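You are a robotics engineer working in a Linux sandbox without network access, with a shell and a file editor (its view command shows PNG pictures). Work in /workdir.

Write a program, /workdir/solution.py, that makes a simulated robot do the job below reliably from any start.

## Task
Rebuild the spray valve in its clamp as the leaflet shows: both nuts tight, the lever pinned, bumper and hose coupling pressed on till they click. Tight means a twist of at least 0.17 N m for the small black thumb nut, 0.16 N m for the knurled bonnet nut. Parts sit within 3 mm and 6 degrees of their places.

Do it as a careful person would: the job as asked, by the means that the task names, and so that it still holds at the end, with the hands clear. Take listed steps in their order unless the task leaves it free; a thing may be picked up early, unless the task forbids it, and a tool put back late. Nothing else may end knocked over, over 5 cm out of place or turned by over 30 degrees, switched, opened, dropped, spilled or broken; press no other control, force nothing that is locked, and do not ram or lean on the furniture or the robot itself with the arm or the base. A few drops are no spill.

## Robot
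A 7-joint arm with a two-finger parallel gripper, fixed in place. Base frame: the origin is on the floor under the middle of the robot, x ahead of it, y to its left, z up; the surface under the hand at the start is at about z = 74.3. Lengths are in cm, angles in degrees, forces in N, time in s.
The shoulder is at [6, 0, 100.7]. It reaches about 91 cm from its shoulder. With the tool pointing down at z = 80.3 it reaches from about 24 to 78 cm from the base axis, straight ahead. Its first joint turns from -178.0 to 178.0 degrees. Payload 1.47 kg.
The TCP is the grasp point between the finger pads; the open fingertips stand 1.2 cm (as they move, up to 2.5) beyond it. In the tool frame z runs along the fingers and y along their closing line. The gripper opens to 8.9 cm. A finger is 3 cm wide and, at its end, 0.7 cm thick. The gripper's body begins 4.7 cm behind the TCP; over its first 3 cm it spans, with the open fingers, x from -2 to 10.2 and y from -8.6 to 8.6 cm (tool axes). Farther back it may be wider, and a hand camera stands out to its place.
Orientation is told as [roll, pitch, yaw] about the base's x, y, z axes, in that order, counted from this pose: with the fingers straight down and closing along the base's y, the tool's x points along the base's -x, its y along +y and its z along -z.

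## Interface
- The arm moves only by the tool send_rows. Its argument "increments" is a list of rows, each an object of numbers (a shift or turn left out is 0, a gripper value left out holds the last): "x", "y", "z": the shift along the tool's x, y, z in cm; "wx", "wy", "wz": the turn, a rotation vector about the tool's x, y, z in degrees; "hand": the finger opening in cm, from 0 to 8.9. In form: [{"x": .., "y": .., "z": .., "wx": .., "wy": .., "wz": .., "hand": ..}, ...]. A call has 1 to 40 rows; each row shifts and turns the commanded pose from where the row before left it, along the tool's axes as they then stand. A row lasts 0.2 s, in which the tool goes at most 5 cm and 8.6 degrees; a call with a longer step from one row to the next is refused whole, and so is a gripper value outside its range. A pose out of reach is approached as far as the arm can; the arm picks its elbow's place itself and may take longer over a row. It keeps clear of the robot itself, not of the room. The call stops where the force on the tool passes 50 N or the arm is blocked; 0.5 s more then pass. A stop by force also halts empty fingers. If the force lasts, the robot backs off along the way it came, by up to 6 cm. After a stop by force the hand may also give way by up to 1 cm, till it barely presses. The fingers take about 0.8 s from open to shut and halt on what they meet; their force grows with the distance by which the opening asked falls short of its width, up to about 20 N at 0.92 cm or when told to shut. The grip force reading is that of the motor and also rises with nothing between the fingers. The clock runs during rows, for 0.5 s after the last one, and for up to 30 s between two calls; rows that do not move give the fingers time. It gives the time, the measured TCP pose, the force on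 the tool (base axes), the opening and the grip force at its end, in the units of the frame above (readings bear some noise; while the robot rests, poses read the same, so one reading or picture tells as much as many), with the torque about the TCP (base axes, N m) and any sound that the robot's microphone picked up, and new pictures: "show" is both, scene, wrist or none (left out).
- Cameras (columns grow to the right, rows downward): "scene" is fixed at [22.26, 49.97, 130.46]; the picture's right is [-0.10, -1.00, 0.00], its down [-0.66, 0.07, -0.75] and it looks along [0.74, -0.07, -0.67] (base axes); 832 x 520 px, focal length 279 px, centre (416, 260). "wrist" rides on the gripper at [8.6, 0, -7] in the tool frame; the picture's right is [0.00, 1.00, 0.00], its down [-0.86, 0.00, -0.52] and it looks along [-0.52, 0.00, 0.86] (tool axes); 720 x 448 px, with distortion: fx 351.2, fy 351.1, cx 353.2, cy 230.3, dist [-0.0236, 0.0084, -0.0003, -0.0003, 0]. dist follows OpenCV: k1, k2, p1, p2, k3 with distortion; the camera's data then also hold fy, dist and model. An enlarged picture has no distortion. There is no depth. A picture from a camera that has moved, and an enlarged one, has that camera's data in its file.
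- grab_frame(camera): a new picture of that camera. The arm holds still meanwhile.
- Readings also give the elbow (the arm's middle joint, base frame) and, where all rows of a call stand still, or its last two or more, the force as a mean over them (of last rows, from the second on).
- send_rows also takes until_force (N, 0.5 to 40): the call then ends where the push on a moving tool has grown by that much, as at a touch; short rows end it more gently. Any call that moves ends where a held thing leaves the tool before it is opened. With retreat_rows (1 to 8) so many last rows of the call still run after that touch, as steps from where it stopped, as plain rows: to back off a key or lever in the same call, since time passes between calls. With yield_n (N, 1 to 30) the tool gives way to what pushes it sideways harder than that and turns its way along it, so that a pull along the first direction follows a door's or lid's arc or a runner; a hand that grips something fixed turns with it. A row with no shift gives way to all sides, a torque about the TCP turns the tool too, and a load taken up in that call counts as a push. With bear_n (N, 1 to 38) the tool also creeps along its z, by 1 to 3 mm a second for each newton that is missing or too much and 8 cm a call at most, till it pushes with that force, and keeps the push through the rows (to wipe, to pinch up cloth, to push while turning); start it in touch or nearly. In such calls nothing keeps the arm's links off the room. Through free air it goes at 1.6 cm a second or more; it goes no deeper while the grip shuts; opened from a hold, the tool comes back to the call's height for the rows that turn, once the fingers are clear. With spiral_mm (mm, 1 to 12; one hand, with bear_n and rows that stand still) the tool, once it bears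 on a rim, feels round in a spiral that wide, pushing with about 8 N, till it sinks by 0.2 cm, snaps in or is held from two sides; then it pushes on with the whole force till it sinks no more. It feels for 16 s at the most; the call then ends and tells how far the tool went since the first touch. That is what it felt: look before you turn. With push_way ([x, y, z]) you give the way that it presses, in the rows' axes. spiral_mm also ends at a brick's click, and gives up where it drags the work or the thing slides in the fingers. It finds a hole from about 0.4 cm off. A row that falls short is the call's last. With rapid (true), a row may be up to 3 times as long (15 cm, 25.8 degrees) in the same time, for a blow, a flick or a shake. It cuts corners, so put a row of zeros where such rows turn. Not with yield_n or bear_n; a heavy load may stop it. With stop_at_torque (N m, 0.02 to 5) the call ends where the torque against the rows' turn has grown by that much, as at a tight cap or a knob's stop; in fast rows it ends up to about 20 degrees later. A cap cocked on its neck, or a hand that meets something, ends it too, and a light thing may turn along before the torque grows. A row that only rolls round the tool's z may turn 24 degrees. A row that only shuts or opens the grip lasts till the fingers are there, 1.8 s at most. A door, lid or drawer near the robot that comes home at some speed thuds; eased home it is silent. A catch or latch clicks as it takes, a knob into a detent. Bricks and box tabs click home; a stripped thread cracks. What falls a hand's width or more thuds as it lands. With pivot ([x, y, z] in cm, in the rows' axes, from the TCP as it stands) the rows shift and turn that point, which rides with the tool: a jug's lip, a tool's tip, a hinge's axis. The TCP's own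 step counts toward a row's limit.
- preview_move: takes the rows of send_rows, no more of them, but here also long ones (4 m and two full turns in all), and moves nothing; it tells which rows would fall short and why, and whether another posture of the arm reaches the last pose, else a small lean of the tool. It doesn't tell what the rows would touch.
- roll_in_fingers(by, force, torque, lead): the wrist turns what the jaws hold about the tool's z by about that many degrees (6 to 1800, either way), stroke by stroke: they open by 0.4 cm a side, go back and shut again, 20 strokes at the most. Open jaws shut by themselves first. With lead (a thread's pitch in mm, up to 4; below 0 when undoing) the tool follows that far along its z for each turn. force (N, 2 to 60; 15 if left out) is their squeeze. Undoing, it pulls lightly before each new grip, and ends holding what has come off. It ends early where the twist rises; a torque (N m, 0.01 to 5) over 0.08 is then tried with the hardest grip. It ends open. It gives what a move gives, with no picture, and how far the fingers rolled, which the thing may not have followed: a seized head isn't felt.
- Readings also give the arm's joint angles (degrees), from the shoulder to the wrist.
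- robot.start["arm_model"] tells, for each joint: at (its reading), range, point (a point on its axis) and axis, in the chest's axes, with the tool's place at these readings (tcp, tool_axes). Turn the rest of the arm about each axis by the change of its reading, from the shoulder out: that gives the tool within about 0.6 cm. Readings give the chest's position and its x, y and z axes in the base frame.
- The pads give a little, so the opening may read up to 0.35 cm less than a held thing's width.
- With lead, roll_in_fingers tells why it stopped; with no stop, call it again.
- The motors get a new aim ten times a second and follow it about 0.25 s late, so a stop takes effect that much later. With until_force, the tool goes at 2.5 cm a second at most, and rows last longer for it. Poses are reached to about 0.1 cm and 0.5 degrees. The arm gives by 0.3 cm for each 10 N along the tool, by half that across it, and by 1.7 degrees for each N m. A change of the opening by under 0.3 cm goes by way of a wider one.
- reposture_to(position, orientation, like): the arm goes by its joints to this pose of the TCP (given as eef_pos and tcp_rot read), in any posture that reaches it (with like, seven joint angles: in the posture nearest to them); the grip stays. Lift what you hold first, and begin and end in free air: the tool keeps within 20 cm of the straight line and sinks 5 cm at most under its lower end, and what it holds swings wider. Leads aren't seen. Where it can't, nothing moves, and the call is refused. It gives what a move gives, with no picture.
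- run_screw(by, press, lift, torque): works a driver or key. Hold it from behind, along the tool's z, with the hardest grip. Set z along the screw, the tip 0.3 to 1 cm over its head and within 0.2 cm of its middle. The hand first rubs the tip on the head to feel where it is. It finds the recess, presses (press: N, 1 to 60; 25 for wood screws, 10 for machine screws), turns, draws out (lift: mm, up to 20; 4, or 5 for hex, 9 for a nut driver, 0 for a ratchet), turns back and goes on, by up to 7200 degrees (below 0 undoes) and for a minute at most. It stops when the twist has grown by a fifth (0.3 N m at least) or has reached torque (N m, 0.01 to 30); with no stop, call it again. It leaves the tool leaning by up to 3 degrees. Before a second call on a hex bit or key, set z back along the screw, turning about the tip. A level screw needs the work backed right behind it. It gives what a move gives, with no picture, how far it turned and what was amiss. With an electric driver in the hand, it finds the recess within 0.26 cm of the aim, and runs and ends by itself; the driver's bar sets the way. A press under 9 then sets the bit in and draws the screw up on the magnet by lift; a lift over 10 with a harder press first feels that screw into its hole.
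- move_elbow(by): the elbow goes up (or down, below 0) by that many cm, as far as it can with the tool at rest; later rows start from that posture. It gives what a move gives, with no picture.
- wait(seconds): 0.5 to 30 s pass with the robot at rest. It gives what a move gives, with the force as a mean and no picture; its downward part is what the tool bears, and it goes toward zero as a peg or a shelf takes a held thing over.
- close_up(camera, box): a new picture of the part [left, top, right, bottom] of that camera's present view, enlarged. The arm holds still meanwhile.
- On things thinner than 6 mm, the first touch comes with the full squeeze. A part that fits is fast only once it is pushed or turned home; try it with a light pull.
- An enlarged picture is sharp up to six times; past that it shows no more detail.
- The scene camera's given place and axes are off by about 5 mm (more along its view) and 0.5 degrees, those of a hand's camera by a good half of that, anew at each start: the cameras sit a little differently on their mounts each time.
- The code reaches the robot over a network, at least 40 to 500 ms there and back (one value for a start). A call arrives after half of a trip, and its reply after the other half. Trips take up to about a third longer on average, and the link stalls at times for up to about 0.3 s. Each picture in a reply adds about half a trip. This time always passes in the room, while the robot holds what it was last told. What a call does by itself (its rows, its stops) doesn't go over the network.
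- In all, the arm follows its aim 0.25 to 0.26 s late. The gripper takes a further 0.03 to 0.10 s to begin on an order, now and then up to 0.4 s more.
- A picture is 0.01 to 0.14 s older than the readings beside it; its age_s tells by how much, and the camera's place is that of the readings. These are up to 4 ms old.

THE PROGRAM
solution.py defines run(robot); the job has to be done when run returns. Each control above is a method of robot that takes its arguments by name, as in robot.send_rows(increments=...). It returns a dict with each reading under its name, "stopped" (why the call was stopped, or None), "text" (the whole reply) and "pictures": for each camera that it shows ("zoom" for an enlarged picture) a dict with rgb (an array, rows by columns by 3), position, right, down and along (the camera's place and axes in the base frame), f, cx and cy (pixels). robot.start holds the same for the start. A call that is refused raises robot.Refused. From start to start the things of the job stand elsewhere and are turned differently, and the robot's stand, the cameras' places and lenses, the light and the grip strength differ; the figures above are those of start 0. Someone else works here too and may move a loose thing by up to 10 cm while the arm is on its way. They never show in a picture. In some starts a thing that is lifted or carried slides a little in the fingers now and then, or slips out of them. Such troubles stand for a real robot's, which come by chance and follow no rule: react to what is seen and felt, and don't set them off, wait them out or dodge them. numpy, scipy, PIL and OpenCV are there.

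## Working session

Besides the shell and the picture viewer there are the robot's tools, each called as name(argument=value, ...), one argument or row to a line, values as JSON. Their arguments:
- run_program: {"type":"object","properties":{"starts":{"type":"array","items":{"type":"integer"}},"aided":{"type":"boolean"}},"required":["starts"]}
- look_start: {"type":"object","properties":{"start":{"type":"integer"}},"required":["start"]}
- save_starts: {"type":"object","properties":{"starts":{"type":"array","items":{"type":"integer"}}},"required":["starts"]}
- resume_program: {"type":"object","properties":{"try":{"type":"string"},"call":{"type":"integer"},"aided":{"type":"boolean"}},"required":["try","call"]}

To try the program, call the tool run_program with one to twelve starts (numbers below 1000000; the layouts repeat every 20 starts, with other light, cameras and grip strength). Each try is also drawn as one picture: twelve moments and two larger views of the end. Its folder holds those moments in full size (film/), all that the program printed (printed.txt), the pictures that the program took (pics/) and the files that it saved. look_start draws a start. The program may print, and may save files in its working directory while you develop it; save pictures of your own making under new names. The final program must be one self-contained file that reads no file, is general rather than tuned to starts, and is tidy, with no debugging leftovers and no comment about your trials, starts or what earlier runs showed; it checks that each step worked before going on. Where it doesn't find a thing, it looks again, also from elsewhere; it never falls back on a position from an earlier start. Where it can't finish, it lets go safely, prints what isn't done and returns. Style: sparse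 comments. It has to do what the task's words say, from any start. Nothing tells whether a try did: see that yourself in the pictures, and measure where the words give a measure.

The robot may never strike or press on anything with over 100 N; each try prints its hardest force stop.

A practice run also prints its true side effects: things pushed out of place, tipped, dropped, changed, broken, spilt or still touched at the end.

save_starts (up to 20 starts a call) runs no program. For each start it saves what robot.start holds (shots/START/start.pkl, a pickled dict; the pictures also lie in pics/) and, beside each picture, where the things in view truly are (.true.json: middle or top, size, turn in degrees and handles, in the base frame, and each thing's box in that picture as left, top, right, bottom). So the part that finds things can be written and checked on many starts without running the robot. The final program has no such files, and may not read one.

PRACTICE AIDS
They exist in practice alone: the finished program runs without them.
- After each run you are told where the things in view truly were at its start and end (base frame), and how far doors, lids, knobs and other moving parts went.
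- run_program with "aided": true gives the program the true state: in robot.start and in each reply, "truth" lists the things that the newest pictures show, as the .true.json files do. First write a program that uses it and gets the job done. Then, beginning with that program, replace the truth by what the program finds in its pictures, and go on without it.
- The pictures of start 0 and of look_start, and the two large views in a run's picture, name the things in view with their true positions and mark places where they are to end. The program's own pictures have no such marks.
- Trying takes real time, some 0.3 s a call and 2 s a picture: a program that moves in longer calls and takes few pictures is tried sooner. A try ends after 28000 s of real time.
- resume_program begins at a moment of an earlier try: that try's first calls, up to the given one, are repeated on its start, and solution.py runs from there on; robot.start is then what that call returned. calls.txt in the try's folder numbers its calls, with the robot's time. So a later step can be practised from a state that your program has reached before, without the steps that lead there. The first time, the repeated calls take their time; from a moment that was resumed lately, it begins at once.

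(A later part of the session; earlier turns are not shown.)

```bash
cd /workdir; cat dev/p7_job.py; cat dev/dbg.py
```

```text
# ---------------------------------------------------------------- the job

PROBES = [(0, 0), (0.09, 0), (-0.09, 0), (0, 0.07), (0, -0.07), (0.18, 0), (-0.18, 0),
          (0.08, 0.08), (-0.08, -0.08), (0.08, -0.08), (-0.08, 0.08), (0.28, 0), (-0.28, 0), (0, 0.15), (0, -0.15),
          (0.39, 0), (-0.39, 0)]
PITCHES = {THUMB_NUT: 1.0, BONNET_NUT: 1.5}
PROOF_TORQUES = (0.28, 0.28, 0.28, 0.21, 0.21)
CLICKING = (BUMPER, COUPLING)


class Hand:
    """Takes a part, keeps track of it in the fingers and lets it go."""

    def __init__(self, arm, bench):
        self.arm, self.bench = arm, bench
        self.part = self.plan = self.held = None

    def pick(self, part, plan, way_out):
        arm, bench = self.arm, self.bench
        tool = plan.start @ plan.grasp
        height = fingertip(plan.opening) - (tool.inv() @ plan.start)(part.points)[:, 2].min()
        arm.travel(tool + -tool.axis * (height + 1.0), hand=plan.opening, until_force=8)
        arm.settle(tool + -tool.axis * (height + 1.0), 0.2)
        view = arm.picture(plan.start(part.centre), part.radius + 1.2)
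        screens = bench.screens(part, plan.start(part.centre)[2] - arm.level)
        fit = fit_part([view], part, plan.start, [0.15] * 3 + [0] * 3, 0.3, screens)
        in_sight = fit.length > 3 * part.radius or part is FACE and plan.start.axis[2] > 0.95
        if in_sight and fit.quality < 0.25:
            raise Trouble(f"the {part.name} is no longer where it was")
        arm.move(tool, step=0.5, until_force=5)
        arm.settle(tool, 0.11)
        if not arm.at(tool, 0.35):
            raise Trouble(f"the fingers met something near the {part.name}")
        arm.grip(0)
        if not -0.5 < arm.opening - plan.width < 0.15:
            raise Trouble(f"the fingers did not close on the {part.name}")
        self.part, self.plan = part, plan
        self.held = Pose(arm.pose.inv()(plan.start.p) * [1, 0, 1], plan.grasp.R.T)
        del bench.places[part]
        if way_out.any() and not self.move(tool + Z * way_out[2], tool + way_out, step=0.5, until_force=15):
            self.release()
            raise Trouble(f"the {part.name} is stuck")
        self.move(tool + way_out + -tool.axis * 3, step=1, rest=0)

    def check_hold(self):
        arm, part = self.arm, self.part
        if arm.opening < self.plan.width / 2 or "left the tool" in str(arm.stopped):
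            below = arm.pose(self.held(part.centre))
            below[2] = self.bench.level_at(below)
            pose = Pose(below, self.bench.valve.R) @ part.rests[0]
            self.bench.places[part] = pose + flat(below - pose(part.centre))
            self.part = None
            raise Trouble(f"the {part.name} slipped out")

    def move(self, *poses, **options):
        free = self.arm.move(*poses, **options)
        self.check_hold()
        return free

    def carry(self, pose):
        try:
            self.arm.glide(pose)
        finally:
            self.check_hold()

    def measure(self):
        """Corrects the part's pose in the fingers from a picture."""
        arm, part = self.arm, self.part
        view = arm.picture(arm.pose(self.held(part.centre)), part.radius + 1.0)
        expected = view.tool @ self.held
        fit = fit_part([view], part, expected, [0.1, 0.02, 0.03, 3 * (part is GASKET), 0, 0], 0.22)
        loose = fit_part([view], part, expected, [0.3, 0.02, 0.3, 3 * (part is GASKET), 8, 0], 0.55)
        fit = loose if loose.quality > fit.quality + 0.2 else fit
        if fit.quality > 0.45 and fit.length > 3 and part is not LEVER:
            self.held = view.tool.inv() @ fit.pose

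    def tool_at(self, goal, short=0.0):
        return goal @ (self.held.inv() + short * Z)

    def short_of(self, goal):
        return float((goal.inv() @ self.arm.pose)(self.held.p)[2])

    def regrip(self, goal):
        """Lets a part that its seat already guides line up with it."""
        arm, short = self.arm, self.short_of(goal)
        arm.grip(self.plan.width + 0.6)
        arm.grip(0)
        self.check_hold()
        self.held = arm.pose.inv() @ goal @ Pose(short * Z)

    def release(self, back=4.0):
        arm = self.arm
        arm.grip(self.plan.width + 0.9)
        self.part = None
        arm.move(arm.pose + -arm.pose.axis * back, step=1.5)

    def slide(self, part, start, end):
        arm = self.arm
        arm.travel(start + -start.axis * 5, hand=0, until_force=8)
        arm.move(start, step=0.5, until_force=4)
        if arm.at(start):
            arm.move(end, step=0.3, until_force=6)
            self.bench.places[part] += flat(arm.pose.p - start.p) * 0.85
            arm.move(arm.pose + -0.4 * unit(end.p - start.p), rest=0)
        arm.move(arm.pose + -arm.pose.axis * 4, step=1.5)

    def set_down(self, goal):
        part, tool = self.part, self.tool_at(goal)
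        self.carry(tool + 0.8 * Z)
        self.move(tool + -0.9 * Z, step=0.2, until_force=3)
        self.bench.places[part] = goal
        self.release()

    def lower(self):
        """Sets the part down as it is held, as near to a free spot as the arm gets in a straight line."""
        arm, part = self.arm, self.part
        middle = arm.pose(self.held(part.centre))
        if middle[2] > arm.level + 11:
            self.move(arm.pose + flat(self.bench.free_spots(part, middle)[0] - middle), step=1.5, until_force=8)
        self.move(Pose(flat(arm.pose.p) + arm.level * Z, arm.pose.R), step=0.5, until_force=4)
        self.bench.places[part] = arm.pose @ self.held
        self.release()


class Job:
    def __init__(self, robot):
        self.arm = Arm(robot)
        self.bench = Bench(self.arm)
        self.hand = Hand(self.arm, self.bench)
        self.shunned, self.misses = [], 0
        self.brought, self.fast = set(), set()

    def take(self, planner, plan):
        self.shunned.append(plan.start @ plan.grasp)
        self.misses += 1
        self.hand.pick(planner.part, plan, planner.way_out(plan))
        self.shunned.pop()
        self.misses = self.bench.troubles[planner.part] = 0

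    def neighbours(self, part, pose, reach):
        """The loose parts within reach of the part at this pose, the nearest first."""
        body = cKDTree(pose(part.points)[:, :2])
        gaps = [(body.query(place(other.points)[:, :2])[0].min(), other) for other, place in self.bench.places.items()
                if other is not part and other not in self.bench.seated]
        return [other for gap, other in sorted(gaps, key=first) if gap < reach]

    def put_aside(self, part):
        pose = self.bench.locate(part)
        planner = Planner(self.bench, part, self.shunned)
        plan = planner.to_bench(pose)
        if plan:
            self.take(planner, plan)
            self.hand.set_down(plan.goal)
        return bool(plan)

    def clear_way(self, part):
        """Moves aside the loose parts that this one, once seated, would shut in."""
        bench, seat = self.bench, self.bench.valve @ part.seat
        for other in self.neighbours(part, seat, 3.5):
            later = Planner(bench, other, added=seat(part.points)).to_bench(bench.places[other])
            if not later or later.cost > 8:
                self.put_aside(other)

    def fetch(self, part, pose):
        """Takes the part in a grip that suits its seat; where it lies badly, it is moved first."""
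        moved = False
        for _ in range(6):
            pose = pose or self.bench.locate(part)
            planner = Planner(self.bench, part, self.shunned)
            direct = planner.to_seat(pose)
            detour = planner.to_bench(pose) if not direct or direct.cost > 8 and not moved else None
            plan = direct if direct and not (detour and detour.cost + 3 < direct.cost) else detour
            stroke = planner.stroke(pose) if not plan or self.misses > 2 else None
            if stroke:
                self.shunned.append(stroke[0])
                self.misses = 1
                self.hand.slide(part, *stroke)
            elif plan:
                self.take(planner, plan)
                if plan is direct:
                    return plan.goal
                self.hand.set_down(plan.goal)
                moved = True
            elif not any(map(self.put_aside, self.neighbours(part, pose, 6))):
                raise Trouble(f"the fingers have no way to the {part.name}")
            pose = None
        raise Trouble(f"the {part.name} could not be taken in a useful grip")

    def feed(self, goal):
        """Feels the held part into its seat; gives the seat as it was felt."""
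        arm, hand, part = self.arm, self.hand, self.hand.part
        sideways = abs(goal.axis[2]) < 0.5
        hand.carry(hand.tool_at(goal, part.entry + 0.8) + Z * (2.5 if sideways else 3.7))
        hand.measure()
        short, force = part.entry + 0.3, 10 if part is SLEEVE else 6
        deepest = part.drop - {SPRING: 0, STEM: 0.55}.get(part, 0.3)
        for probe in PROBES:
            aim = goal + goal.R @ [*probe, 0]
            hand.move(hand.tool_at(aim, short), step=1.5)
            arm.settle(hand.tool_at(aim, short))
            hand.move(hand.tool_at(aim, deepest), step=0.2, until_force=force)
            if part is STEM and hand.short_of(goal) < -0.35:
                self.undo(SPRING)
                raise Trouble("the stem feels no spring under it")
            if hand.short_of(goal) < part.drop + part.leeway:
                return aim
            if part is SLEEVE and hand.short_of(goal) < 5.5:
                hand.regrip(goal)
            short = hand.short_of(goal) + 0.3
            hand.move(hand.tool_at(aim, short), rest=0)
        self.shunned.append(arm.pose)
        if part is PIN:
            self.undo(LEVER)
        raise Trouble(f"the {part.name} did not go in")

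    def undo(self, part):
        self.bench.seated.remove(part)
        (self.brought if part is SPRING else self.fast).discard(part)

    def press_home(self, goal):
        arm, hand, part = self.arm, self.hand, self.hand.part
        forces = [10, 16, 22, 30]
        while "snap" not in arm.heard and "click" not in arm.heard:
            if not forces:
                raise Trouble(f"the {part.name} did not click")
            hand.move(hand.tool_at(goal, -0.3 - forces[0] / 10), step=0.15, until_force=forces.pop(0))
        self.fast.add(part)
        home = hand.short_of(goal)
        hand.move(hand.tool_at(goal, home + (0.4 if part is COUPLING else 0.15)), rest=2)
        if hand.short_of(goal) > 0.3:
            self.fast.remove(part)
            raise Trouble(f"the {part.name} came off again")
        hand.move(hand.tool_at(goal, home))

    def nest_lever(self, goal):
        """Slides the lever's eye, just clear of the fork's floor, up to the backstop."""
        hand = self.hand
        tool = hand.tool_at(goal, hand.short_of(goal) + 0.07)
        hand.move(tool, rest=2)
        hand.move(tool + -0.9 * self.bench.valve.R[:, 0], step=0.1, until_force=5)
        self.fast.add(LEVER)

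    def tighten(self, nut, short):
        """Turns the nut down and proves its twist; tells whether its thread took."""
        arm, width = self.arm, nut.holds[0].width
        grasp = Pose(Z * (0.3 + fingertip(width)), DOWN)
        tool = min((pose @ grasp for pose in rolled(nut, self.bench.valve @ nut.seat)),
                   key=lambda pose: abs(arm.twist(pose) - 180))
        arm.travel(tool + 3 * Z, hand=width + 1.0)
        arm.move(tool + short * Z, until_force=5)
        arm.settle(tool + short * Z)
        for _ in range(4):
            arm.call("roll_in_fingers", by=900, lead=PITCHES[nut] * (arm.pose.p[2] > tool.p[2]), torque=0.2)
            if arm.stopped:
                break
        took = bool(arm.stopped)
        for torque in PROOF_TORQUES * took:
            rolled_by = arm.call("roll_in_fingers", by=60, torque=torque)["fingers rolled"]
            if abs(rolled_by) < 6 and "twist" in str(arm.stopped):
                self.fast.add(nut)
                break
        arm.move(arm.pose + 4 * Z)
        return took

    def insert(self, part, pose):
        arm, bench, hand = self.arm, self.bench, self.hand
        goal = self.fetch(part, pose)
        self.brought.add(part)
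        self.fast.discard(part)
        arm.heard = ""
        goal = self.feed(goal + 0.2 * bench.valve.R[:, 0] * (part is LEVER))
        if part in CLICKING:
            self.press_home(goal)
        if part is LEVER:
            self.nest_lever(goal)
        bench.places[part] = bench.valve @ part.seat
        hand.release()

    def advance(self, part):
        """Looks how far the part has got and does what it needs next."""
        bench, pose = self.bench, None
        if part in self.brought:
            pose = bench.at_seat(part)
        else:
            self.clear_way(part)
        short = bench.short_of_seat(part, pose) if pose else np.inf
        if short < 0.3 and (part in self.fast or part not in (*PITCHES, *CLICKING, LEVER)):
            bench.places[part] = bench.valve @ part.seat
            bench.seated.append(part)
        elif part in PITCHES and short < part.drop + 0.25:
            if not self.tighten(part, short):
                bench.places[part] = pose.turned(part.centre, 180 * X)
                self.insert(part, bench.places[part])
        else:
            if pose:
                bench.places[part] = pose
            self.insert(part, pose if short < np.inf else None)

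    def recover(self):
        """Backs out of a failed step and sets down what the fingers hold."""
        arm, hand = self.arm, self.hand
        if not hand.part:
            arm.grip(arm.opening + 1.0)
            arm.move(arm.pose + -arm.pose.axis * 3)
            return
        part, plan = hand.part, hand.plan
        engaged = norm(hand.tool_at(plan.goal).p - arm.pose.p) < part.entry + 0.5
        if engaged and not hand.move(hand.tool_at(plan.goal, part.entry + 0.8), step=0.5, until_force=15):
            hand.release()
            return
        try:
            hand.set_down(Planner(self.bench, part).spare_place(plan))
        except Trouble:
            if not hand.part:
                raise
            self.shunned += [plan.start @ plan.grasp, plan.goal @ plan.grasp]
            hand.lower()

    def left(self):
        return [part for part in PARTS if part not in self.bench.seated]

    def persist(self, step):
        """Does the step; after trouble, gets the hand free again."""
        for action in (step, self.recover, self.recover, self.recover):
            try:
                action()
                return action is step
            except (Trouble, ArithmeticError, LookupError, ValueError, cv2.error) as trouble:
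                print(f"Trouble: {trouble}.")
        raise GiveUp("the hand did not get free")

    def assemble(self):
        for step in (self.bench.find_valve, self.bench.survey):
            if not any(self.persist(step) for _ in range(3)):
                raise GiveUp("the bench could not be surveyed")
        steps = dict.fromkeys(PARTS, 0)
        while self.left():
            part = self.left()[0]
            steps[part] += 1
            if steps[part] > 20:
                raise GiveUp(f"the {part.name} would not go into its place")
            self.bench.troubles[part] += not self.persist(lambda: self.advance(part))

    def stand_clear(self):
        if self.hand.part:
            self.hand.lower()
        self.arm.rise()


def run(robot):
    job = Job(robot)
    try:
        job.assemble()
        print("The valve is rebuilt.")
    except GiveUp as reason:
        print(f"Stopped: {reason}. Not done: {', '.join(part.name for part in job.left())}.")
    try:
        job.stand_clear()
    except Trouble as trouble:
        print(f"The hand may not be clear: {trouble}.")
import pickle, re
np.set_printoptions(precision=2, suppress=True, linewidth=200)
_log = open('log.txt', 'w')
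N = [0]; TRUTH = {}; FRAME = [Pose()]
def LOG(*a):
    print(*a, file=_log, flush=True)
_call = Arm.call
def _logged(self, name, **a):
    reply = _call(self, name, **a)
    N[0] += 1
    for t in reply.get('truth') or []: TRUTH[t['name']] = t
    if 'eef_pos' in reply:
        q = FRAME[0].inv() @ self.pose
        yaw, tilt = yaw_of(q.R), tilt_of(q.R)
        opts = {k: (np.round(v, 2).tolist() if k != 'increments' else len(v)) for k, v in a.items() if k != 'show'}
        extra = {k: v for k, v in reply.items() if k not in ('stopped','text','time','eef_pos','tcp_rot','contact_force','moment','grip_width','gripper_force','joint angles','elbow','chest position','chest axes','pictures','truth') and 'joints allow' not in k}
        LOG(N[0], reply['time'], name[:4], str(opts).replace("'increments': ", '').replace("'", ''), q.p, round(yaw, 1), tilt[:2].round(1), 'F', (self.force @ FRAME[0].R).round(1), 'Mz', reply['moment'][2], 'w', self.opening, reply['gripper_force'], np.round(reply['joint angles']).astype(int).tolist(), self.stopped or '', extra or '')
    else:
        LOG(N[0], name)
    return reply
Arm.call = _logged
def pack(v, bal):
    return dict(png=cv2.imencode('.png',(v.rgb/bal).round().clip(0,255).astype(np.uint8))[1].tobytes(), distance=v.f/v.density, f=v.f, cx=v.centre[0]+.5, cy=v.centre[1]+.5, cam=(v.camera.p,v.camera.R), tool=(v.tool.p,v.tool.R), opening=v.opening, bal=bal)
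import sys
_fit_part=fit_part
def fit_part(views, part, guess, *a, **k):
    fit=_fit_part(views, part, guess, *a, **k)
    tag=sys._getframe(1).f_code.co_name
    if tag in ('pick','measure'):
        d=guess.inv()@fit.pose; t=TRUTH.get(TNAMES[part]); c=tc(part,fit.pose)
        LOG('  #',tag,part.name,'q%.2f L%.1f'%(fit.quality,fit.length),guess.R.T@(fit.pose(part.centre)-guess(part.centre)),turn_of(d.R).round(1),'true-fit',t and guess.R.T@(t['centre']-c-[0,0,.14]), t and {k:v for k,v in t.items() if k not in('name','centre','size','box','yaw','foot_top_z')} or '')
        with open('notes.pkl','ab') as f: pickle.dump(dict(tag=tag,n=N[0],part=part.name,views=[pack(v,BAL[0].balance) for v in views],fit=(fit.pose.p,fit.pose.R),q=fit.quality,guess=(guess.p,guess.R),truth=dict(TRUTH),valve=(FRAME[0].p,FRAME[0].R)),f)
    return fit
def tc(part,pose):
    p=np.concatenate([m.points for m in part.meshes]); return pose((p.min(0)+p.max(0))/2)
_short=Hand.short_of
def _s(self,goal):
    s=_short(self,goal)
    if LASTN[0]!=N[0]: LOG('  # short',self.part.name,round(s,2),'side',(goal.inv()@self.arm.pose)(self.held.p)[:2],'F',(self.arm.force@goal.R).round(1))
    LASTN[0]=N[0]; return s
LASTN=[0]; Hand.short_of=_s
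_pick=Hand.pick
def _p(self,part,plan,way):
    a,g=plan.start@plan.grasp,plan.goal@plan.grasp
    LOG('  # plan',part.name,'cost %.1f'%plan.cost,'at',FRAME[0].inv()(plan.start.p),'ax',plan.start.axis@FRAME[0].R,'tilts %.0f %.0f'%(angle(a.axis,-Z),angle(g.axis,-Z)),'grasp',plan.grasp.p,'way',way@FRAME[0].R)
    return _pick(self,part,plan,way)
Hand.pick=_p
_sl=Hand.slide
def _s2(self,part,a,b):
    LOG('  # plan stroke',part.name,FRAME[0].inv()(a.p),'by',(b.p-a.p)@FRAME[0].R,'axis',a.axis@FRAME[0].R); return _sl(self,part,a,b)
Hand.slide=_s2
TNAMES=dict(zip(PARTS,['face gasket','spray face','small black thumb nut','rubber bumper','valve spring','valve stem','knurled bonnet nut','grip sleeve','hose coupling','squeeze lever','pivot pin']))
BAL=[None]
def save_state(job,tag):
    b,a=job.bench,job.arm
    pickle.dump(dict(n=N[0],valve=(b.valve.p,b.valve.R),mat=b.mat,front=b.front,fix=b.fixtures.astype(np.float32),places={p.name:(q.p,q.R) for p,q in b.places.items()},
        seated=[p.name for p in b.seated],holders2={p.name:(q.p,q.R) for p,q in b.holders.items()},he=a.mount_error,bal=a.balance,off=a.offset(),shoulder=a.shoulder,part=None),open(f'state_{N[0]}_{tag}.pkl','wb'))
STATE=None
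def begin(robot):
    if STATE is None:
        job=Job(robot); BAL[0]=job.arm; job.bench.find_valve(); FRAME[0]=job.bench.valve; job.bench.survey(); return job
    import base64,zlib
    st=pickle.loads(zlib.decompress(base64.b64decode(STATE))); by={p.name:p for p in PARTS}
    robot.start.setdefault('arm_model',dict(point=[[6.,0,0]]))
    job=Job(robot); b,a=job.bench,job.arm; BAL[0]=a
    b.valve=FRAME[0]=Pose(*st['valve']); a.level=b.valve.p[2]; b.mat,b.front,b.fixtures=st['mat'],st['front'],st['fix'].astype(float)
    b.places={by[n]:Pose(*q) for n,q in st['places'].items()}; b.seated=[by[n] for n in st['seated']]; b.holders={by[n]:Pose(*q) for n,q in st.get('holders2',{}).items()}
    a.mount_error,a.balance,a.offsets,a.shoulder=st['he'],st['bal'],[st['off']],st['shoulder']; a.note(robot.start); N[0]=st['n']
    return job
def TR(part):
    t=TRUTH.get(TNAMES[part])
    return t and (FRAME[0].inv()(t['centre']).round(2).tolist(),{k:v for k,v in t.items() if k not in('name','centre','size','box','yaw','foot_top_z')})
_at=Bench.at_seat
def _a(self,part):
    views=[]; look=self.arm.look; fits=[]
    def lk(*a,**k): views.append(look(*a,**k)); return views[-1]
    global fit_part
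    fp=fit_part
    def f(*a,**k): fits.append(fp(*a,**k)); return fits[-1]
    self.arm.look=lk; fit_part=f
    try: pose=_at(self,part)
    finally: del self.arm.look; fit_part=fp
    seat=self.valve@part.seat; g=seat.inv()@(pose or seat); t=TRUTH.get(TNAMES[part])
    LOG('  # at_seat',part.name,' '.join('%.2f/%.0f'%(f.quality,f.length) for f in fits[:5]),pose and (g(part.centre)-part.centre),pose and turn_of(g.R).round(1),'true',t and seat.R.T@(t['centre']-tc(part,seat)-[0,0,.14]),t and t.get('tilt'))
    with open('notes.pkl','ab') as f: pickle.dump(dict(tag='at_seat',n=N[0],part=part.name,views=[pack(v,self.arm.balance) for v in views],fit=((pose or seat).p,(pose or seat).R),q=max([x.quality for x in fits],default=0),truth=dict(TRUTH),valve=(FRAME[0].p,FRAME[0].R)),f)
    return pose
Bench.at_seat=_a
_insp=Bench.inspect
def _i(self,part,guess,*a):
    views=[]; look=self.arm.look
    def lk(*a,**k): views.append(look(*a,**k)); return views[-1]
    self.arm.look=lk
    try: s,pose=_insp(self,part,guess,*a)
    finally: del self.arm.look
    t=TRUTH.get(TNAMES[part]); V=self.valve.inv()
    LOG('  # inspect',part.name,'guess',V(guess(part.centre)).round(1),'s%.2f'%s,pose and V(tc(part,pose)).round(2),pose and 'tilt %.0f'%angle(pose.axis,Z),'true',t and (V(t['centre'])-[0,0,.14]).round(2),t and t.get('tilt'))
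    with open('notes.pkl','ab') as f: pickle.dump(dict(tag='inspect',n=N[0],part=part.name,views=[pack(v,self.arm.balance) for v in views],fit=((pose or guess).p,(pose or guess).R),guess=(guess.p,guess.R),q=s,truth=dict(TRUTH),valve=(FRAME[0].p,FRAME[0].R)),f)
    return s,pose
Bench.inspect=_i
_adv=Job.advance; SAVED=set()
def _ad(self,part):
    if part not in SAVED: SAVED.add(part); save_state(self,part.name.replace(' ','')); LOG('  # ==',part.name)
    try: return _adv(self,part)
    except (Trouble,GiveUp) as e: LOG('  # TROUBLE',e); raise
Job.advance=_ad
_job=Job
def dev_run(robot):
    global Job
    job=begin(robot); job.bench.find_valve=job.bench.find_valve_done=lambda:None
    survey=job.bench.survey
    def once(*a):
        job.bench.survey=survey
    job.bench.survey=once
    Job=lambda r:job
    try: _run(robot)
    finally: Job=_job
    save_state(job,'end')
def safe_run(robot):
    import traceback
    try: dev_run(robot)
    except Exception as e: print('CRASH',repr(e),[(f.name,f.lineno) for f in traceback.extract_tb(e.__traceback__)][-6:])
_run=run; run=safe_run
```

```bash
cd /workdir; cat dev/p[0-9]_*.py > solution.py; python3 -c "import ast;ast.parse(open('solution.py').read())"; wc solution.py; grep -n "open(\|pickle\|truth\|LOG" solution.py; mkdir -p dev/bak4; cp dev/p[0-9]_*.py dev/bak4/; md5sum solution.py
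```

```text
  2020  12314 101396 solution.py
18cecec5a7a323a90c0b4ba04255ec5b  solution.py
```

run_program(
  starts=[2000,2001,2002,2003,2004,2005,2006,2007,2008,2009],
  aided=false,
)

```text
start 2000: the program ran to its end; ended at 1163 s after 463 calls; force stops 0; side effects: none; picture: runs/047_start2000/film.png
truly, at the start (base frame, cm): face gasket middle [33.4, 38.5, 74.5], turned -72.0 degrees; spray face middle [46.7, 44.0, 74.7], turned -87.0 degrees; valve spring middle [66.8, 29.4, 75.2], turned 121.0 degrees; valve stem middle [35.0, 12.5, 75.4], turned 58.0 degrees; grip sleeve middle [56.8, 11.6, 75.6], turned 45.0 degrees; squeeze lever middle [63.6, 19.6, 74.9], turned 173.0 degrees; pivot pin middle [47.4, 14.1, 76.1], turned -45.0 degrees; small black thumb nut middle [40.7, 13.7, 74.9], turned -33.0 degrees; rubber bumper middle [38.6, 53.3, 75.5], turned 161.0 degrees; knurled bonnet nut middle [39.0, 35.0, 75.0], turned 99.0 degrees; hose coupling middle [52.3, 5.7, 75.5], turned -135.0 degrees
truly, at the end (base frame, cm): spray face middle [42.0, 38.4, 82.2], turned -158.0 degrees; valve stem middle [49.1, 31.4, 81.3], turned 33.0 degrees; grip sleeve middle [53.0, 27.4, 78.7], turned -33.0 degrees; squeeze lever middle [49.9, 30.5, 83.2], turned -45.0 degrees; pivot pin middle [45.7, 34.6, 83.3], turned -44.0 degrees; small black thumb nut middle [42.0, 38.5, 83.3], turned -107.0 degrees; rubber bumper middle [42.0, 38.5, 81.6], turned 81.0 degrees; knurled bonnet nut middle [49.1, 31.4, 81.0], turned -104.0 degrees; hose coupling middle [56.6, 23.9, 78.8], turned -143.0 degrees; spray valve leaflet middle [72.1, 44.5, 87.3], turned -40.0 degrees
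The valve is rebuilt.

start 2001: the program ran to its end; ended at 895 s after 384 calls; force stops 0; side effects: none; picture: runs/047_start2001/film.png
truly, at the start (base frame, cm): face gasket middle [28.8, 44.3, 74.5], turned -53.0 degrees; spray face middle [39.4, 37.3, 74.7], turned 44.0 degrees; valve spring middle [32.2, 48.3, 75.2], turned 161.0 degrees; valve stem middle [46.8, 49.5, 75.7], turned 47.0 degrees; grip sleeve middle [49.7, 25.7, 75.6], turned 45.0 degrees; squeeze lever middle [59.2, 32.3, 74.9], turned 179.0 degrees; pivot pin middle [40.4, 28.3, 76.1], turned -45.0 degrees; small black thumb nut middle [28.2, 32.7, 74.9], turned 84.0 degrees; rubber bumper middle [33.8, 59.7, 75.5], turned 165.0 degrees; knurled bonnet nut middle [52.1, 43.7, 75.0], turned 12.0 degrees; hose coupling middle [45.2, 19.8, 75.5], turned -135.0 degrees
truly, at the end (base frame, cm): face gasket middle [35.0, 52.6, 81.5], turned -151.0 degrees; spray face middle [35.0, 52.6, 82.2], turned 1.0 degrees; grip sleeve middle [46.0, 41.6, 78.7], turned 45.0 degrees; squeeze lever middle [42.8, 44.7, 83.2], turned -45.0 degrees; pivot pin middle [38.7, 48.7, 83.3], turned -45.0 degrees; small black thumb nut middle [34.9, 52.6, 83.3], turned -14.0 degrees; rubber bumper middle [34.9, 52.6, 81.6], turned -112.0 degrees; knurled bonnet nut middle [42.0, 45.5, 81.0], turned 97.0 degrees; hose coupling middle [49.5, 38.0, 78.8], turned -126.0 degrees; spray valve leaflet middle [59.3, 65.0, 87.3], turned -51.0 degrees
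The valve is rebuilt.

start 2002: the program ran to its end; ended at 889 s after 370 calls; force stops 0; side effects: none; picture: runs/047_start2002/film.png
truly, at the start (base frame, cm): face gasket middle [43.2, -5.5, 75.1], turned -82.0 degrees; spray face middle [46.5, -15.2, 74.7], turned 177.0 degrees; valve spring middle [52.0, -19.8, 75.2], turned -109.0 degrees; valve stem middle [50.3, -3.1, 75.7], turned 122.0 degrees; grip sleeve middle [48.4, -42.0, 75.6], turned 0.0 degrees; squeeze lever middle [60.5, -43.4, 74.9], turned -106.0 degrees; pivot pin middle [43.6, -33.5, 76.1], turned -90.0 degrees; small black thumb nut middle [51.3, -27.1, 74.9], turned 143.0 degrees; rubber bumper middle [57.4, -7.9, 75.5], turned 140.0 degrees; knurled bonnet nut middle [66.1, -20.4, 75.0], turned -89.0 degrees; hose coupling middle [41.0, -42.9, 75.5], turned 180.0 degrees
truly, at the end (base frame, cm): face gasket middle [57.0, -12.5, 81.5], turned -54.0 degrees; spray face middle [56.9, -12.5, 82.2], turned -95.0 degrees; grip sleeve middle [56.9, -28.1, 78.7], turned 178.0 degrees; squeeze lever middle [56.9, -23.7, 83.2], turned -90.0 degrees; pivot pin middle [56.8, -17.9, 83.3], turned -90.0 degrees; small black thumb nut middle [56.9, -12.5, 83.3], turned 46.0 degrees; rubber bumper middle [56.9, -12.5, 81.6], turned 168.0 degrees; knurled bonnet nut middle [56.9, -22.5, 81.0], turned 39.0 degrees; hose coupling middle [56.9, -33.1, 78.8], turned 132.0 degrees; spray valve leaflet middle [84.8, -23.0, 87.3], turned -100.0 degrees
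Trouble: the thumb nut is no longer where it was.
The valve is rebuilt.

start 2003: the program ran to its end; ended at 996 s after 410 calls; force stops 0; side effects: none; picture: runs/047_start2003/film.png
truly, at the start (base frame, cm): face gasket middle [56.0, 0.1, 74.5], turned -97.0 degrees; spray face middle [45.9, 1.8, 74.7], turned 1.0 degrees; valve stem middle [76.7, 1.2, 75.7], turned -25.0 degrees; grip sleeve middle [58.4, -32.0, 75.6], turned 0.0 degrees; squeeze lever middle [62.3, -19.8, 74.9], turned 50.0 degrees; pivot pin middle [53.6, -23.5, 76.1], turned -90.0 degrees; small black thumb nut middle [73.3, -20.5, 74.9], turned -100.0 degrees; rubber bumper middle [67.6, 9.7, 75.5], turned -143.0 degrees; knurled bonnet nut middle [76.5, -31.7, 75.0], turned -84.0 degrees; hose coupling middle [51.0, -32.9, 75.5], turned 180.0 degrees
truly, at the end (base frame, cm): face gasket middle [66.9, -2.4, 81.5], turned 41.0 degrees; spray face middle [66.9, -2.4, 82.2], turned 93.0 degrees; grip sleeve middle [66.9, -18.1, 78.7], turned -178.0 degrees; squeeze lever middle [66.8, -13.7, 83.2], turned -91.0 degrees; pivot pin middle [66.8, -7.9, 83.3], turned -90.0 degrees; small black thumb nut middle [66.9, -2.5, 83.3], turned -59.0 degrees; rubber bumper middle [66.9, -2.5, 81.6], turned 11.0 degrees; knurled bonnet nut middle [66.9, -12.5, 81.0], turned 14.0 degrees; hose coupling middle [66.9, -23.2, 78.8], turned 171.0 degrees; spray valve leaflet middle [93.3, -12.5, 87.3], turned -98.0 degrees
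The valve is rebuilt.

start 2004: the program ran to its end; ended at 1202 s after 513 calls; force stops 0; side effects: none; picture: runs/047_start2004/film.png
truly, at the start (base frame, cm): face gasket middle [45.2, 42.7, 74.5], turned -53.0 degrees; spray face middle [58.4, 19.1, 74.7], turned -39.0 degrees; valve spring middle [58.6, 45.3, 75.2], turned 82.0 degrees; valve stem middle [64.4, 22.2, 75.7], turned 6.0 degrees; grip sleeve middle [71.0, 11.6, 75.6], turned 45.0 degrees; squeeze lever middle [74.1, 18.7, 74.9], turned 103.0 degrees; small black thumb nut middle [46.4, 34.2, 74.9], turned -13.0 degrees; rubber bumper middle [53.1, 30.3, 75.5], turned 17.0 degrees; knurled bonnet nut middle [44.4, 16.6, 74.7], turned 148.0 degrees; hose coupling middle [66.4, 5.7, 75.5], turned -135.0 degrees
truly, at the end (base frame, cm): spray face middle [56.2, 38.5, 82.2], turned 40.0 degrees; valve stem middle [63.2, 31.4, 81.3], turned 71.0 degrees; grip sleeve middle [67.2, 27.4, 78.8], turned 45.0 degrees; squeeze lever middle [64.0, 30.5, 83.2], turned -45.0 degrees; pivot pin middle [59.9, 34.6, 83.3], turned -45.0 degrees; small black thumb nut middle [56.1, 38.5, 83.3], turned -27.0 degrees; rubber bumper middle [56.1, 38.5, 81.6], turned -97.0 degrees; knurled bonnet nut middle [63.2, 31.4, 81.0], turned -94.0 degrees; hose coupling middle [70.8, 23.8, 78.8], turned 45.0 degrees; spray valve leaflet middle [85.2, 49.3, 87.3], turned -47.0 degrees
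Trouble: the gasket is no longer where it was.
The valve is rebuilt.

start 2005: the program ran to its end; ended at 1044 s after 390 calls; force stops 0; side effects: none; picture: runs/047_start2005/film.png
truly, at the start (base frame, cm): face gasket middle [28.2, 42.9, 74.5], turned -19.0 degrees; spray face middle [32.8, 60.7, 74.7], turned 150.0 degrees; valve spring middle [47.3, 50.0, 75.2], turned -61.0 degrees; valve stem middle [35.8, 36.5, 75.7], turned -25.0 degrees; grip sleeve middle [49.7, 18.6, 75.6], turned 45.0 degrees; squeeze lever middle [62.5, 29.4, 74.9], turned -8.0 degrees; pivot pin middle [40.4, 21.2, 76.1], turned -45.0 degrees; small black thumb nut middle [53.8, 23.7, 74.9], turned -50.0 degrees; rubber bumper middle [38.1, 52.6, 75.5], turned -124.0 degrees; knurled bonnet nut middle [33.0, 18.9, 75.0], turned -70.0 degrees; hose coupling middle [45.2, 12.7, 75.5], turned -135.0 degrees
truly, at the end (base frame, cm): spray face middle [35.0, 45.5, 82.2], turned 131.0 degrees; valve stem middle [42.0, 38.5, 81.3], turned -87.0 degrees; grip sleeve middle [46.0, 34.5, 78.8], turned 45.0 degrees; squeeze lever middle [42.8, 37.6, 83.2], turned -45.0 degrees; pivot pin middle [38.7, 41.6, 83.3], turned -45.0 degrees; small black thumb nut middle [34.9, 45.5, 83.3], turned -36.0 degrees; rubber bumper middle [34.9, 45.5, 81.6], turned -32.0 degrees; knurled bonnet nut middle [42.0, 38.5, 81.0], turned 32.0 degrees; hose coupling middle [49.5, 30.9, 78.8], turned -150.0 degrees; spray valve leaflet middle [64.0, 56.0, 87.3], turned -50.0 degrees
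Trouble: the bumper is no longer where it was.
The valve is rebuilt.

start 2006: the program ran to its end; ended at 1001 s after 433 calls; force stops 0; side effects: none; picture: runs/047_start2006/film.png
truly, at the start (base frame, cm): face gasket middle [46.7, -8.4, 74.5], turned -73.0 degrees; spray face middle [67.8, -19.6, 74.7], turned 119.0 degrees; valve spring middle [55.6, 3.3, 74.9], turned 146.0 degrees; valve stem middle [32.6, -39.2, 75.4], turned 161.0 degrees; grip sleeve middle [48.4, -42.0, 75.6], turned 0.0 degrees; squeeze lever middle [51.7, -27.6, 74.9], turned 67.0 degrees; pivot pin middle [43.6, -33.5, 76.1], turned -90.0 degrees; small black thumb nut middle [34.5, -9.3, 74.6], turned -19.0 degrees; rubber bumper middle [61.8, -1.8, 75.5], turned 18.0 degrees; knurled bonnet nut middle [52.4, -58.5, 74.7], turned 127.0 degrees; hose coupling middle [41.0, -42.9, 75.5], turned 180.0 degrees
truly, at the end (base frame, cm): face gasket middle [57.0, -12.5, 81.5], turned -160.0 degrees; spray face middle [56.8, -12.5, 82.2], turned 83.0 degrees; grip sleeve middle [56.9, -28.1, 78.7], turned 179.0 degrees; squeeze lever middle [56.9, -23.7, 83.2], turned -90.0 degrees; pivot pin middle [56.8, -17.9, 83.3], turned -90.0 degrees; small black thumb nut middle [56.9, -12.5, 83.3], turned -90.0 degrees; rubber bumper middle [56.9, -12.5, 81.6], turned 168.0 degrees; knurled bonnet nut middle [56.9, -22.5, 81.0], turned 29.0 degrees; hose coupling middle [56.9, -33.2, 78.8], turned -130.0 degrees; spray valve leaflet middle [85.1, -25.6, 87.3], turned -96.0 degrees
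Trouble: the spray face is no longer where it was.
The valve is rebuilt.

start 2007: the program ran to its end; ended at 907 s after 417 calls; force stops 0; side effects: none; picture: runs/047_start2007/film.png
truly, at the start (base frame, cm): face gasket middle [35.6, 39.2, 75.3], turned -45.0 degrees; spray face middle [52.6, 21.4, 74.7], turned -50.0 degrees; valve spring middle [47.7, 16.8, 74.9], turned 54.0 degrees; valve stem middle [54.2, 7.7, 75.4], turned -164.0 degrees; grip sleeve middle [67.4, 15.1, 75.6], turned 45.0 degrees; squeeze lever middle [75.5, 11.5, 74.6], turned -141.0 degrees; pivot pin middle [58.1, 17.7, 76.1], turned -45.0 degrees; small black thumb nut middle [41.3, 34.1, 74.9], turned -124.0 degrees; rubber bumper middle [57.9, 50.1, 75.5], turned -129.0 degrees; knurled bonnet nut middle [53.1, 29.4, 75.0], turned 24.0 degrees; hose coupling middle [62.9, 9.2, 75.5], turned -135.0 degrees
truly, at the end (base frame, cm): spray face middle [52.6, 42.0, 82.2], turned -44.0 degrees; valve stem middle [59.7, 34.9, 81.3], turned 165.0 degrees; grip sleeve middle [63.6, 31.0, 78.8], turned 45.0 degrees; squeeze lever middle [60.5, 34.1, 83.2], turned -45.0 degrees; pivot pin middle [56.4, 38.1, 83.3], turned -45.0 degrees; small black thumb nut middle [52.6, 42.0, 83.3], turned 81.0 degrees; rubber bumper middle [52.6, 42.0, 81.6], turned -6.0 degrees; knurled bonnet nut middle [59.7, 34.9, 81.0], turned 109.0 degrees; hose coupling middle [67.2, 27.4, 78.8], turned -119.0 degrees; spray valve leaflet middle [74.5, 53.9, 87.3], turned -45.0 degrees
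The valve is rebuilt.

start 2008: the program ran to its end; ended at 1102 s after 406 calls; force stops 0; side effects: none; picture: runs/047_start2008/film.png
truly, at the start (base frame, cm): face gasket middle [40.5, 39.9, 74.5], turned -18.0 degrees; spray face middle [66.1, 43.4, 74.7], turned -65.0 degrees; valve spring middle [28.1, 43.1, 74.9], turned -67.0 degrees; grip sleeve middle [67.4, 22.2, 75.6], turned 45.0 degrees; squeeze lever middle [55.4, 33.8, 74.9], turned -126.0 degrees; pivot pin middle [58.1, 24.8, 76.1], turned -45.0 degrees; small black thumb nut middle [49.1, 35.6, 74.9], turned 158.0 degrees; rubber bumper middle [43.0, 50.1, 75.5], turned 32.0 degrees; knurled bonnet nut middle [56.0, 16.3, 74.9], turned 58.0 degrees; hose coupling middle [62.9, 16.3, 75.5], turned -135.0 degrees
truly, at the end (base frame, cm): spray face middle [52.6, 49.0, 82.2], turned -108.0 degrees; valve stem middle [59.7, 42.0, 81.3], turned 56.0 degrees; grip sleeve middle [63.6, 38.0, 78.8], turned 45.0 degrees; squeeze lever middle [60.5, 41.1, 83.2], turned -45.0 degrees; pivot pin middle [56.4, 45.2, 83.3], turned -45.0 degrees; small black thumb nut middle [52.6, 49.1, 83.3], turned 5.0 degrees; rubber bumper middle [52.6, 49.1, 81.6], turned -147.0 degrees; knurled bonnet nut middle [59.7, 42.0, 81.0], turned -90.0 degrees; hose coupling middle [67.2, 34.5, 78.8], turned 55.0 degrees; spray valve leaflet middle [76.5, 62.6, 87.3], turned -43.0 degrees
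Trouble: the bumper is no longer where it was.
The valve is rebuilt.

start 2009: the program ran to its end; ended at 1873 s after 798 calls; force stops 0; side effects: none; picture: runs/047_start2009/film.png
truly, at the start (base frame, cm): face gasket middle [46.5, 33.2, 75.0], turned -51.0 degrees; spray face middle [41.5, 16.7, 74.4], turned 102.0 degrees; valve spring middle [55.7, 33.2, 75.2], turned 165.0 degrees; valve stem middle [67.0, 39.5, 75.7], turned -15.0 degrees; grip sleeve middle [74.5, 8.0, 75.6], turned 45.0 degrees; squeeze lever middle [85.3, 9.1, 74.6], turned 100.0 degrees; pivot pin middle [65.1, 10.6, 76.1], turned -45.0 degrees; small black thumb nut middle [58.0, 28.2, 74.9], turned 120.0 degrees; rubber bumper middle [69.4, 16.9, 75.5], turned -52.0 degrees; knurled bonnet nut middle [51.2, 40.8, 75.0], turned 33.0 degrees; hose coupling middle [69.9, 2.1, 75.5], turned -135.0 degrees
truly, at the end (base frame, cm): face gasket middle [59.7, 34.9, 81.5], turned -103.0 degrees; spray face middle [59.7, 34.9, 82.2], turned 72.0 degrees; valve stem middle [66.7, 27.9, 81.3], turned -51.0 degrees; grip sleeve middle [70.7, 23.9, 78.8], turned 45.0 degrees; squeeze lever middle [67.5, 27.0, 83.2], turned -45.0 degrees; pivot pin middle [63.4, 31.0, 83.3], turned 135.0 degrees; small black thumb nut middle [59.7, 34.9, 83.3], turned 177.0 degrees; rubber bumper middle [59.7, 34.9, 81.6], turned -30.0 degrees; knurled bonnet nut middle [66.8, 27.9, 81.0], turned 62.0 degrees; hose coupling middle [74.3, 20.3, 78.8], turned 46.0 degrees; spray valve leaflet middle [86.0, 44.9, 87.3], turned -42.0 degrees
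Trouble: the spring slipped out.
Trouble: the lever slipped out.
Trouble: the pin slipped out.
The valve is rebuilt.
```

```bash
cd /workdir; md5sum solution.py; ls runs/047_start2009 runs/047_start2009/film; cat runs/047_start2009/printed.txt; tail -5 runs/047_start2009/calls.txt | cut -c1-250
```

```text
18cecec5a7a323a90c0b4ba04255ec5b  solution.py
runs/047_start2009:
calls.txt
film
film.png
pics
printed.txt
solution.py

runs/047_start2009/film:
00_0s.png
01_38s.png
02_75s.png
03_148s.png
04_221s.png
05_351s.png
06_626s.png
07_941s.png
08_1228s.png
09_1439s.png
10_1684s.png
11_1873s.png
Trouble: the spring slipped out.
Trouble: the lever slipped out.
Trouble: the pin slipped out.
The valve is rebuilt.
794 1863.8 s reposture_to
795 1866.2 s send_rows
796 1866.5 s close_up
797 1872.0 s reposture_to
798 1872.2 s close_up
```

View /workdir/runs/047_start2009/film.png

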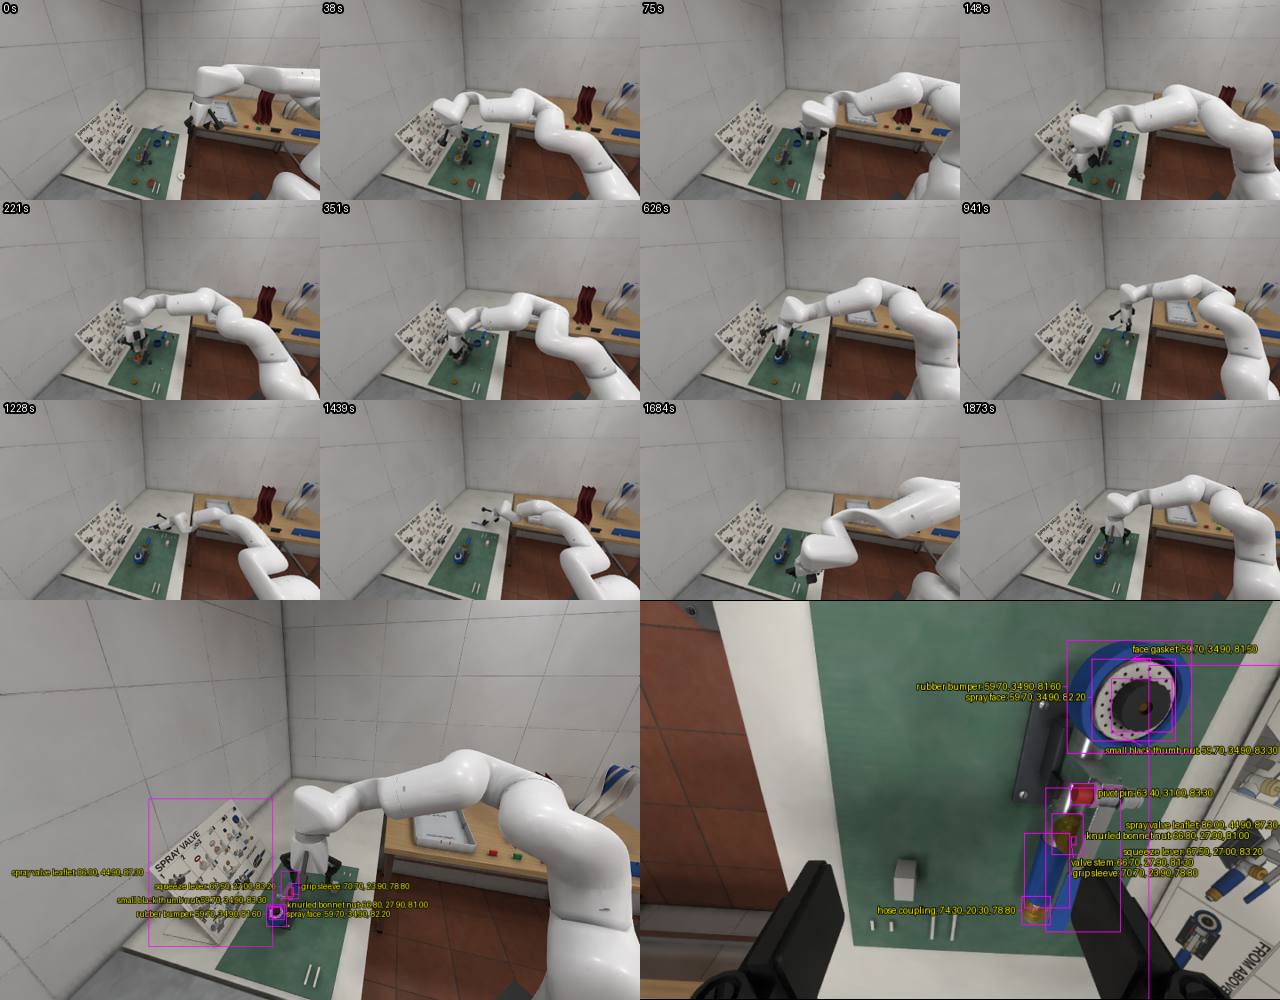

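```bash
cd /workdir; ls runs/047_start2009/pics | tail -6; python3 - <<'E'
import glob,cv2,numpy as np
rows=[]
for s in range(2000,2010):
    fs=sorted(glob.glob(f'runs/047_start{s}/pics/*.png'))[-2:]
    rows.append(np.hstack([cv2.resize(cv2.imread(f),(320,200)) for f in fs]))
im=np.vstack([np.hstack(rows[i:i+2]) for i in range(0,10,2)])
cv2.imwrite('/tmp/last.png',im)
E
```

```text
844_zoom.json
844_zoom.png
852_zoom.json
852_zoom.png
855_zoom.json
855_zoom.png
```

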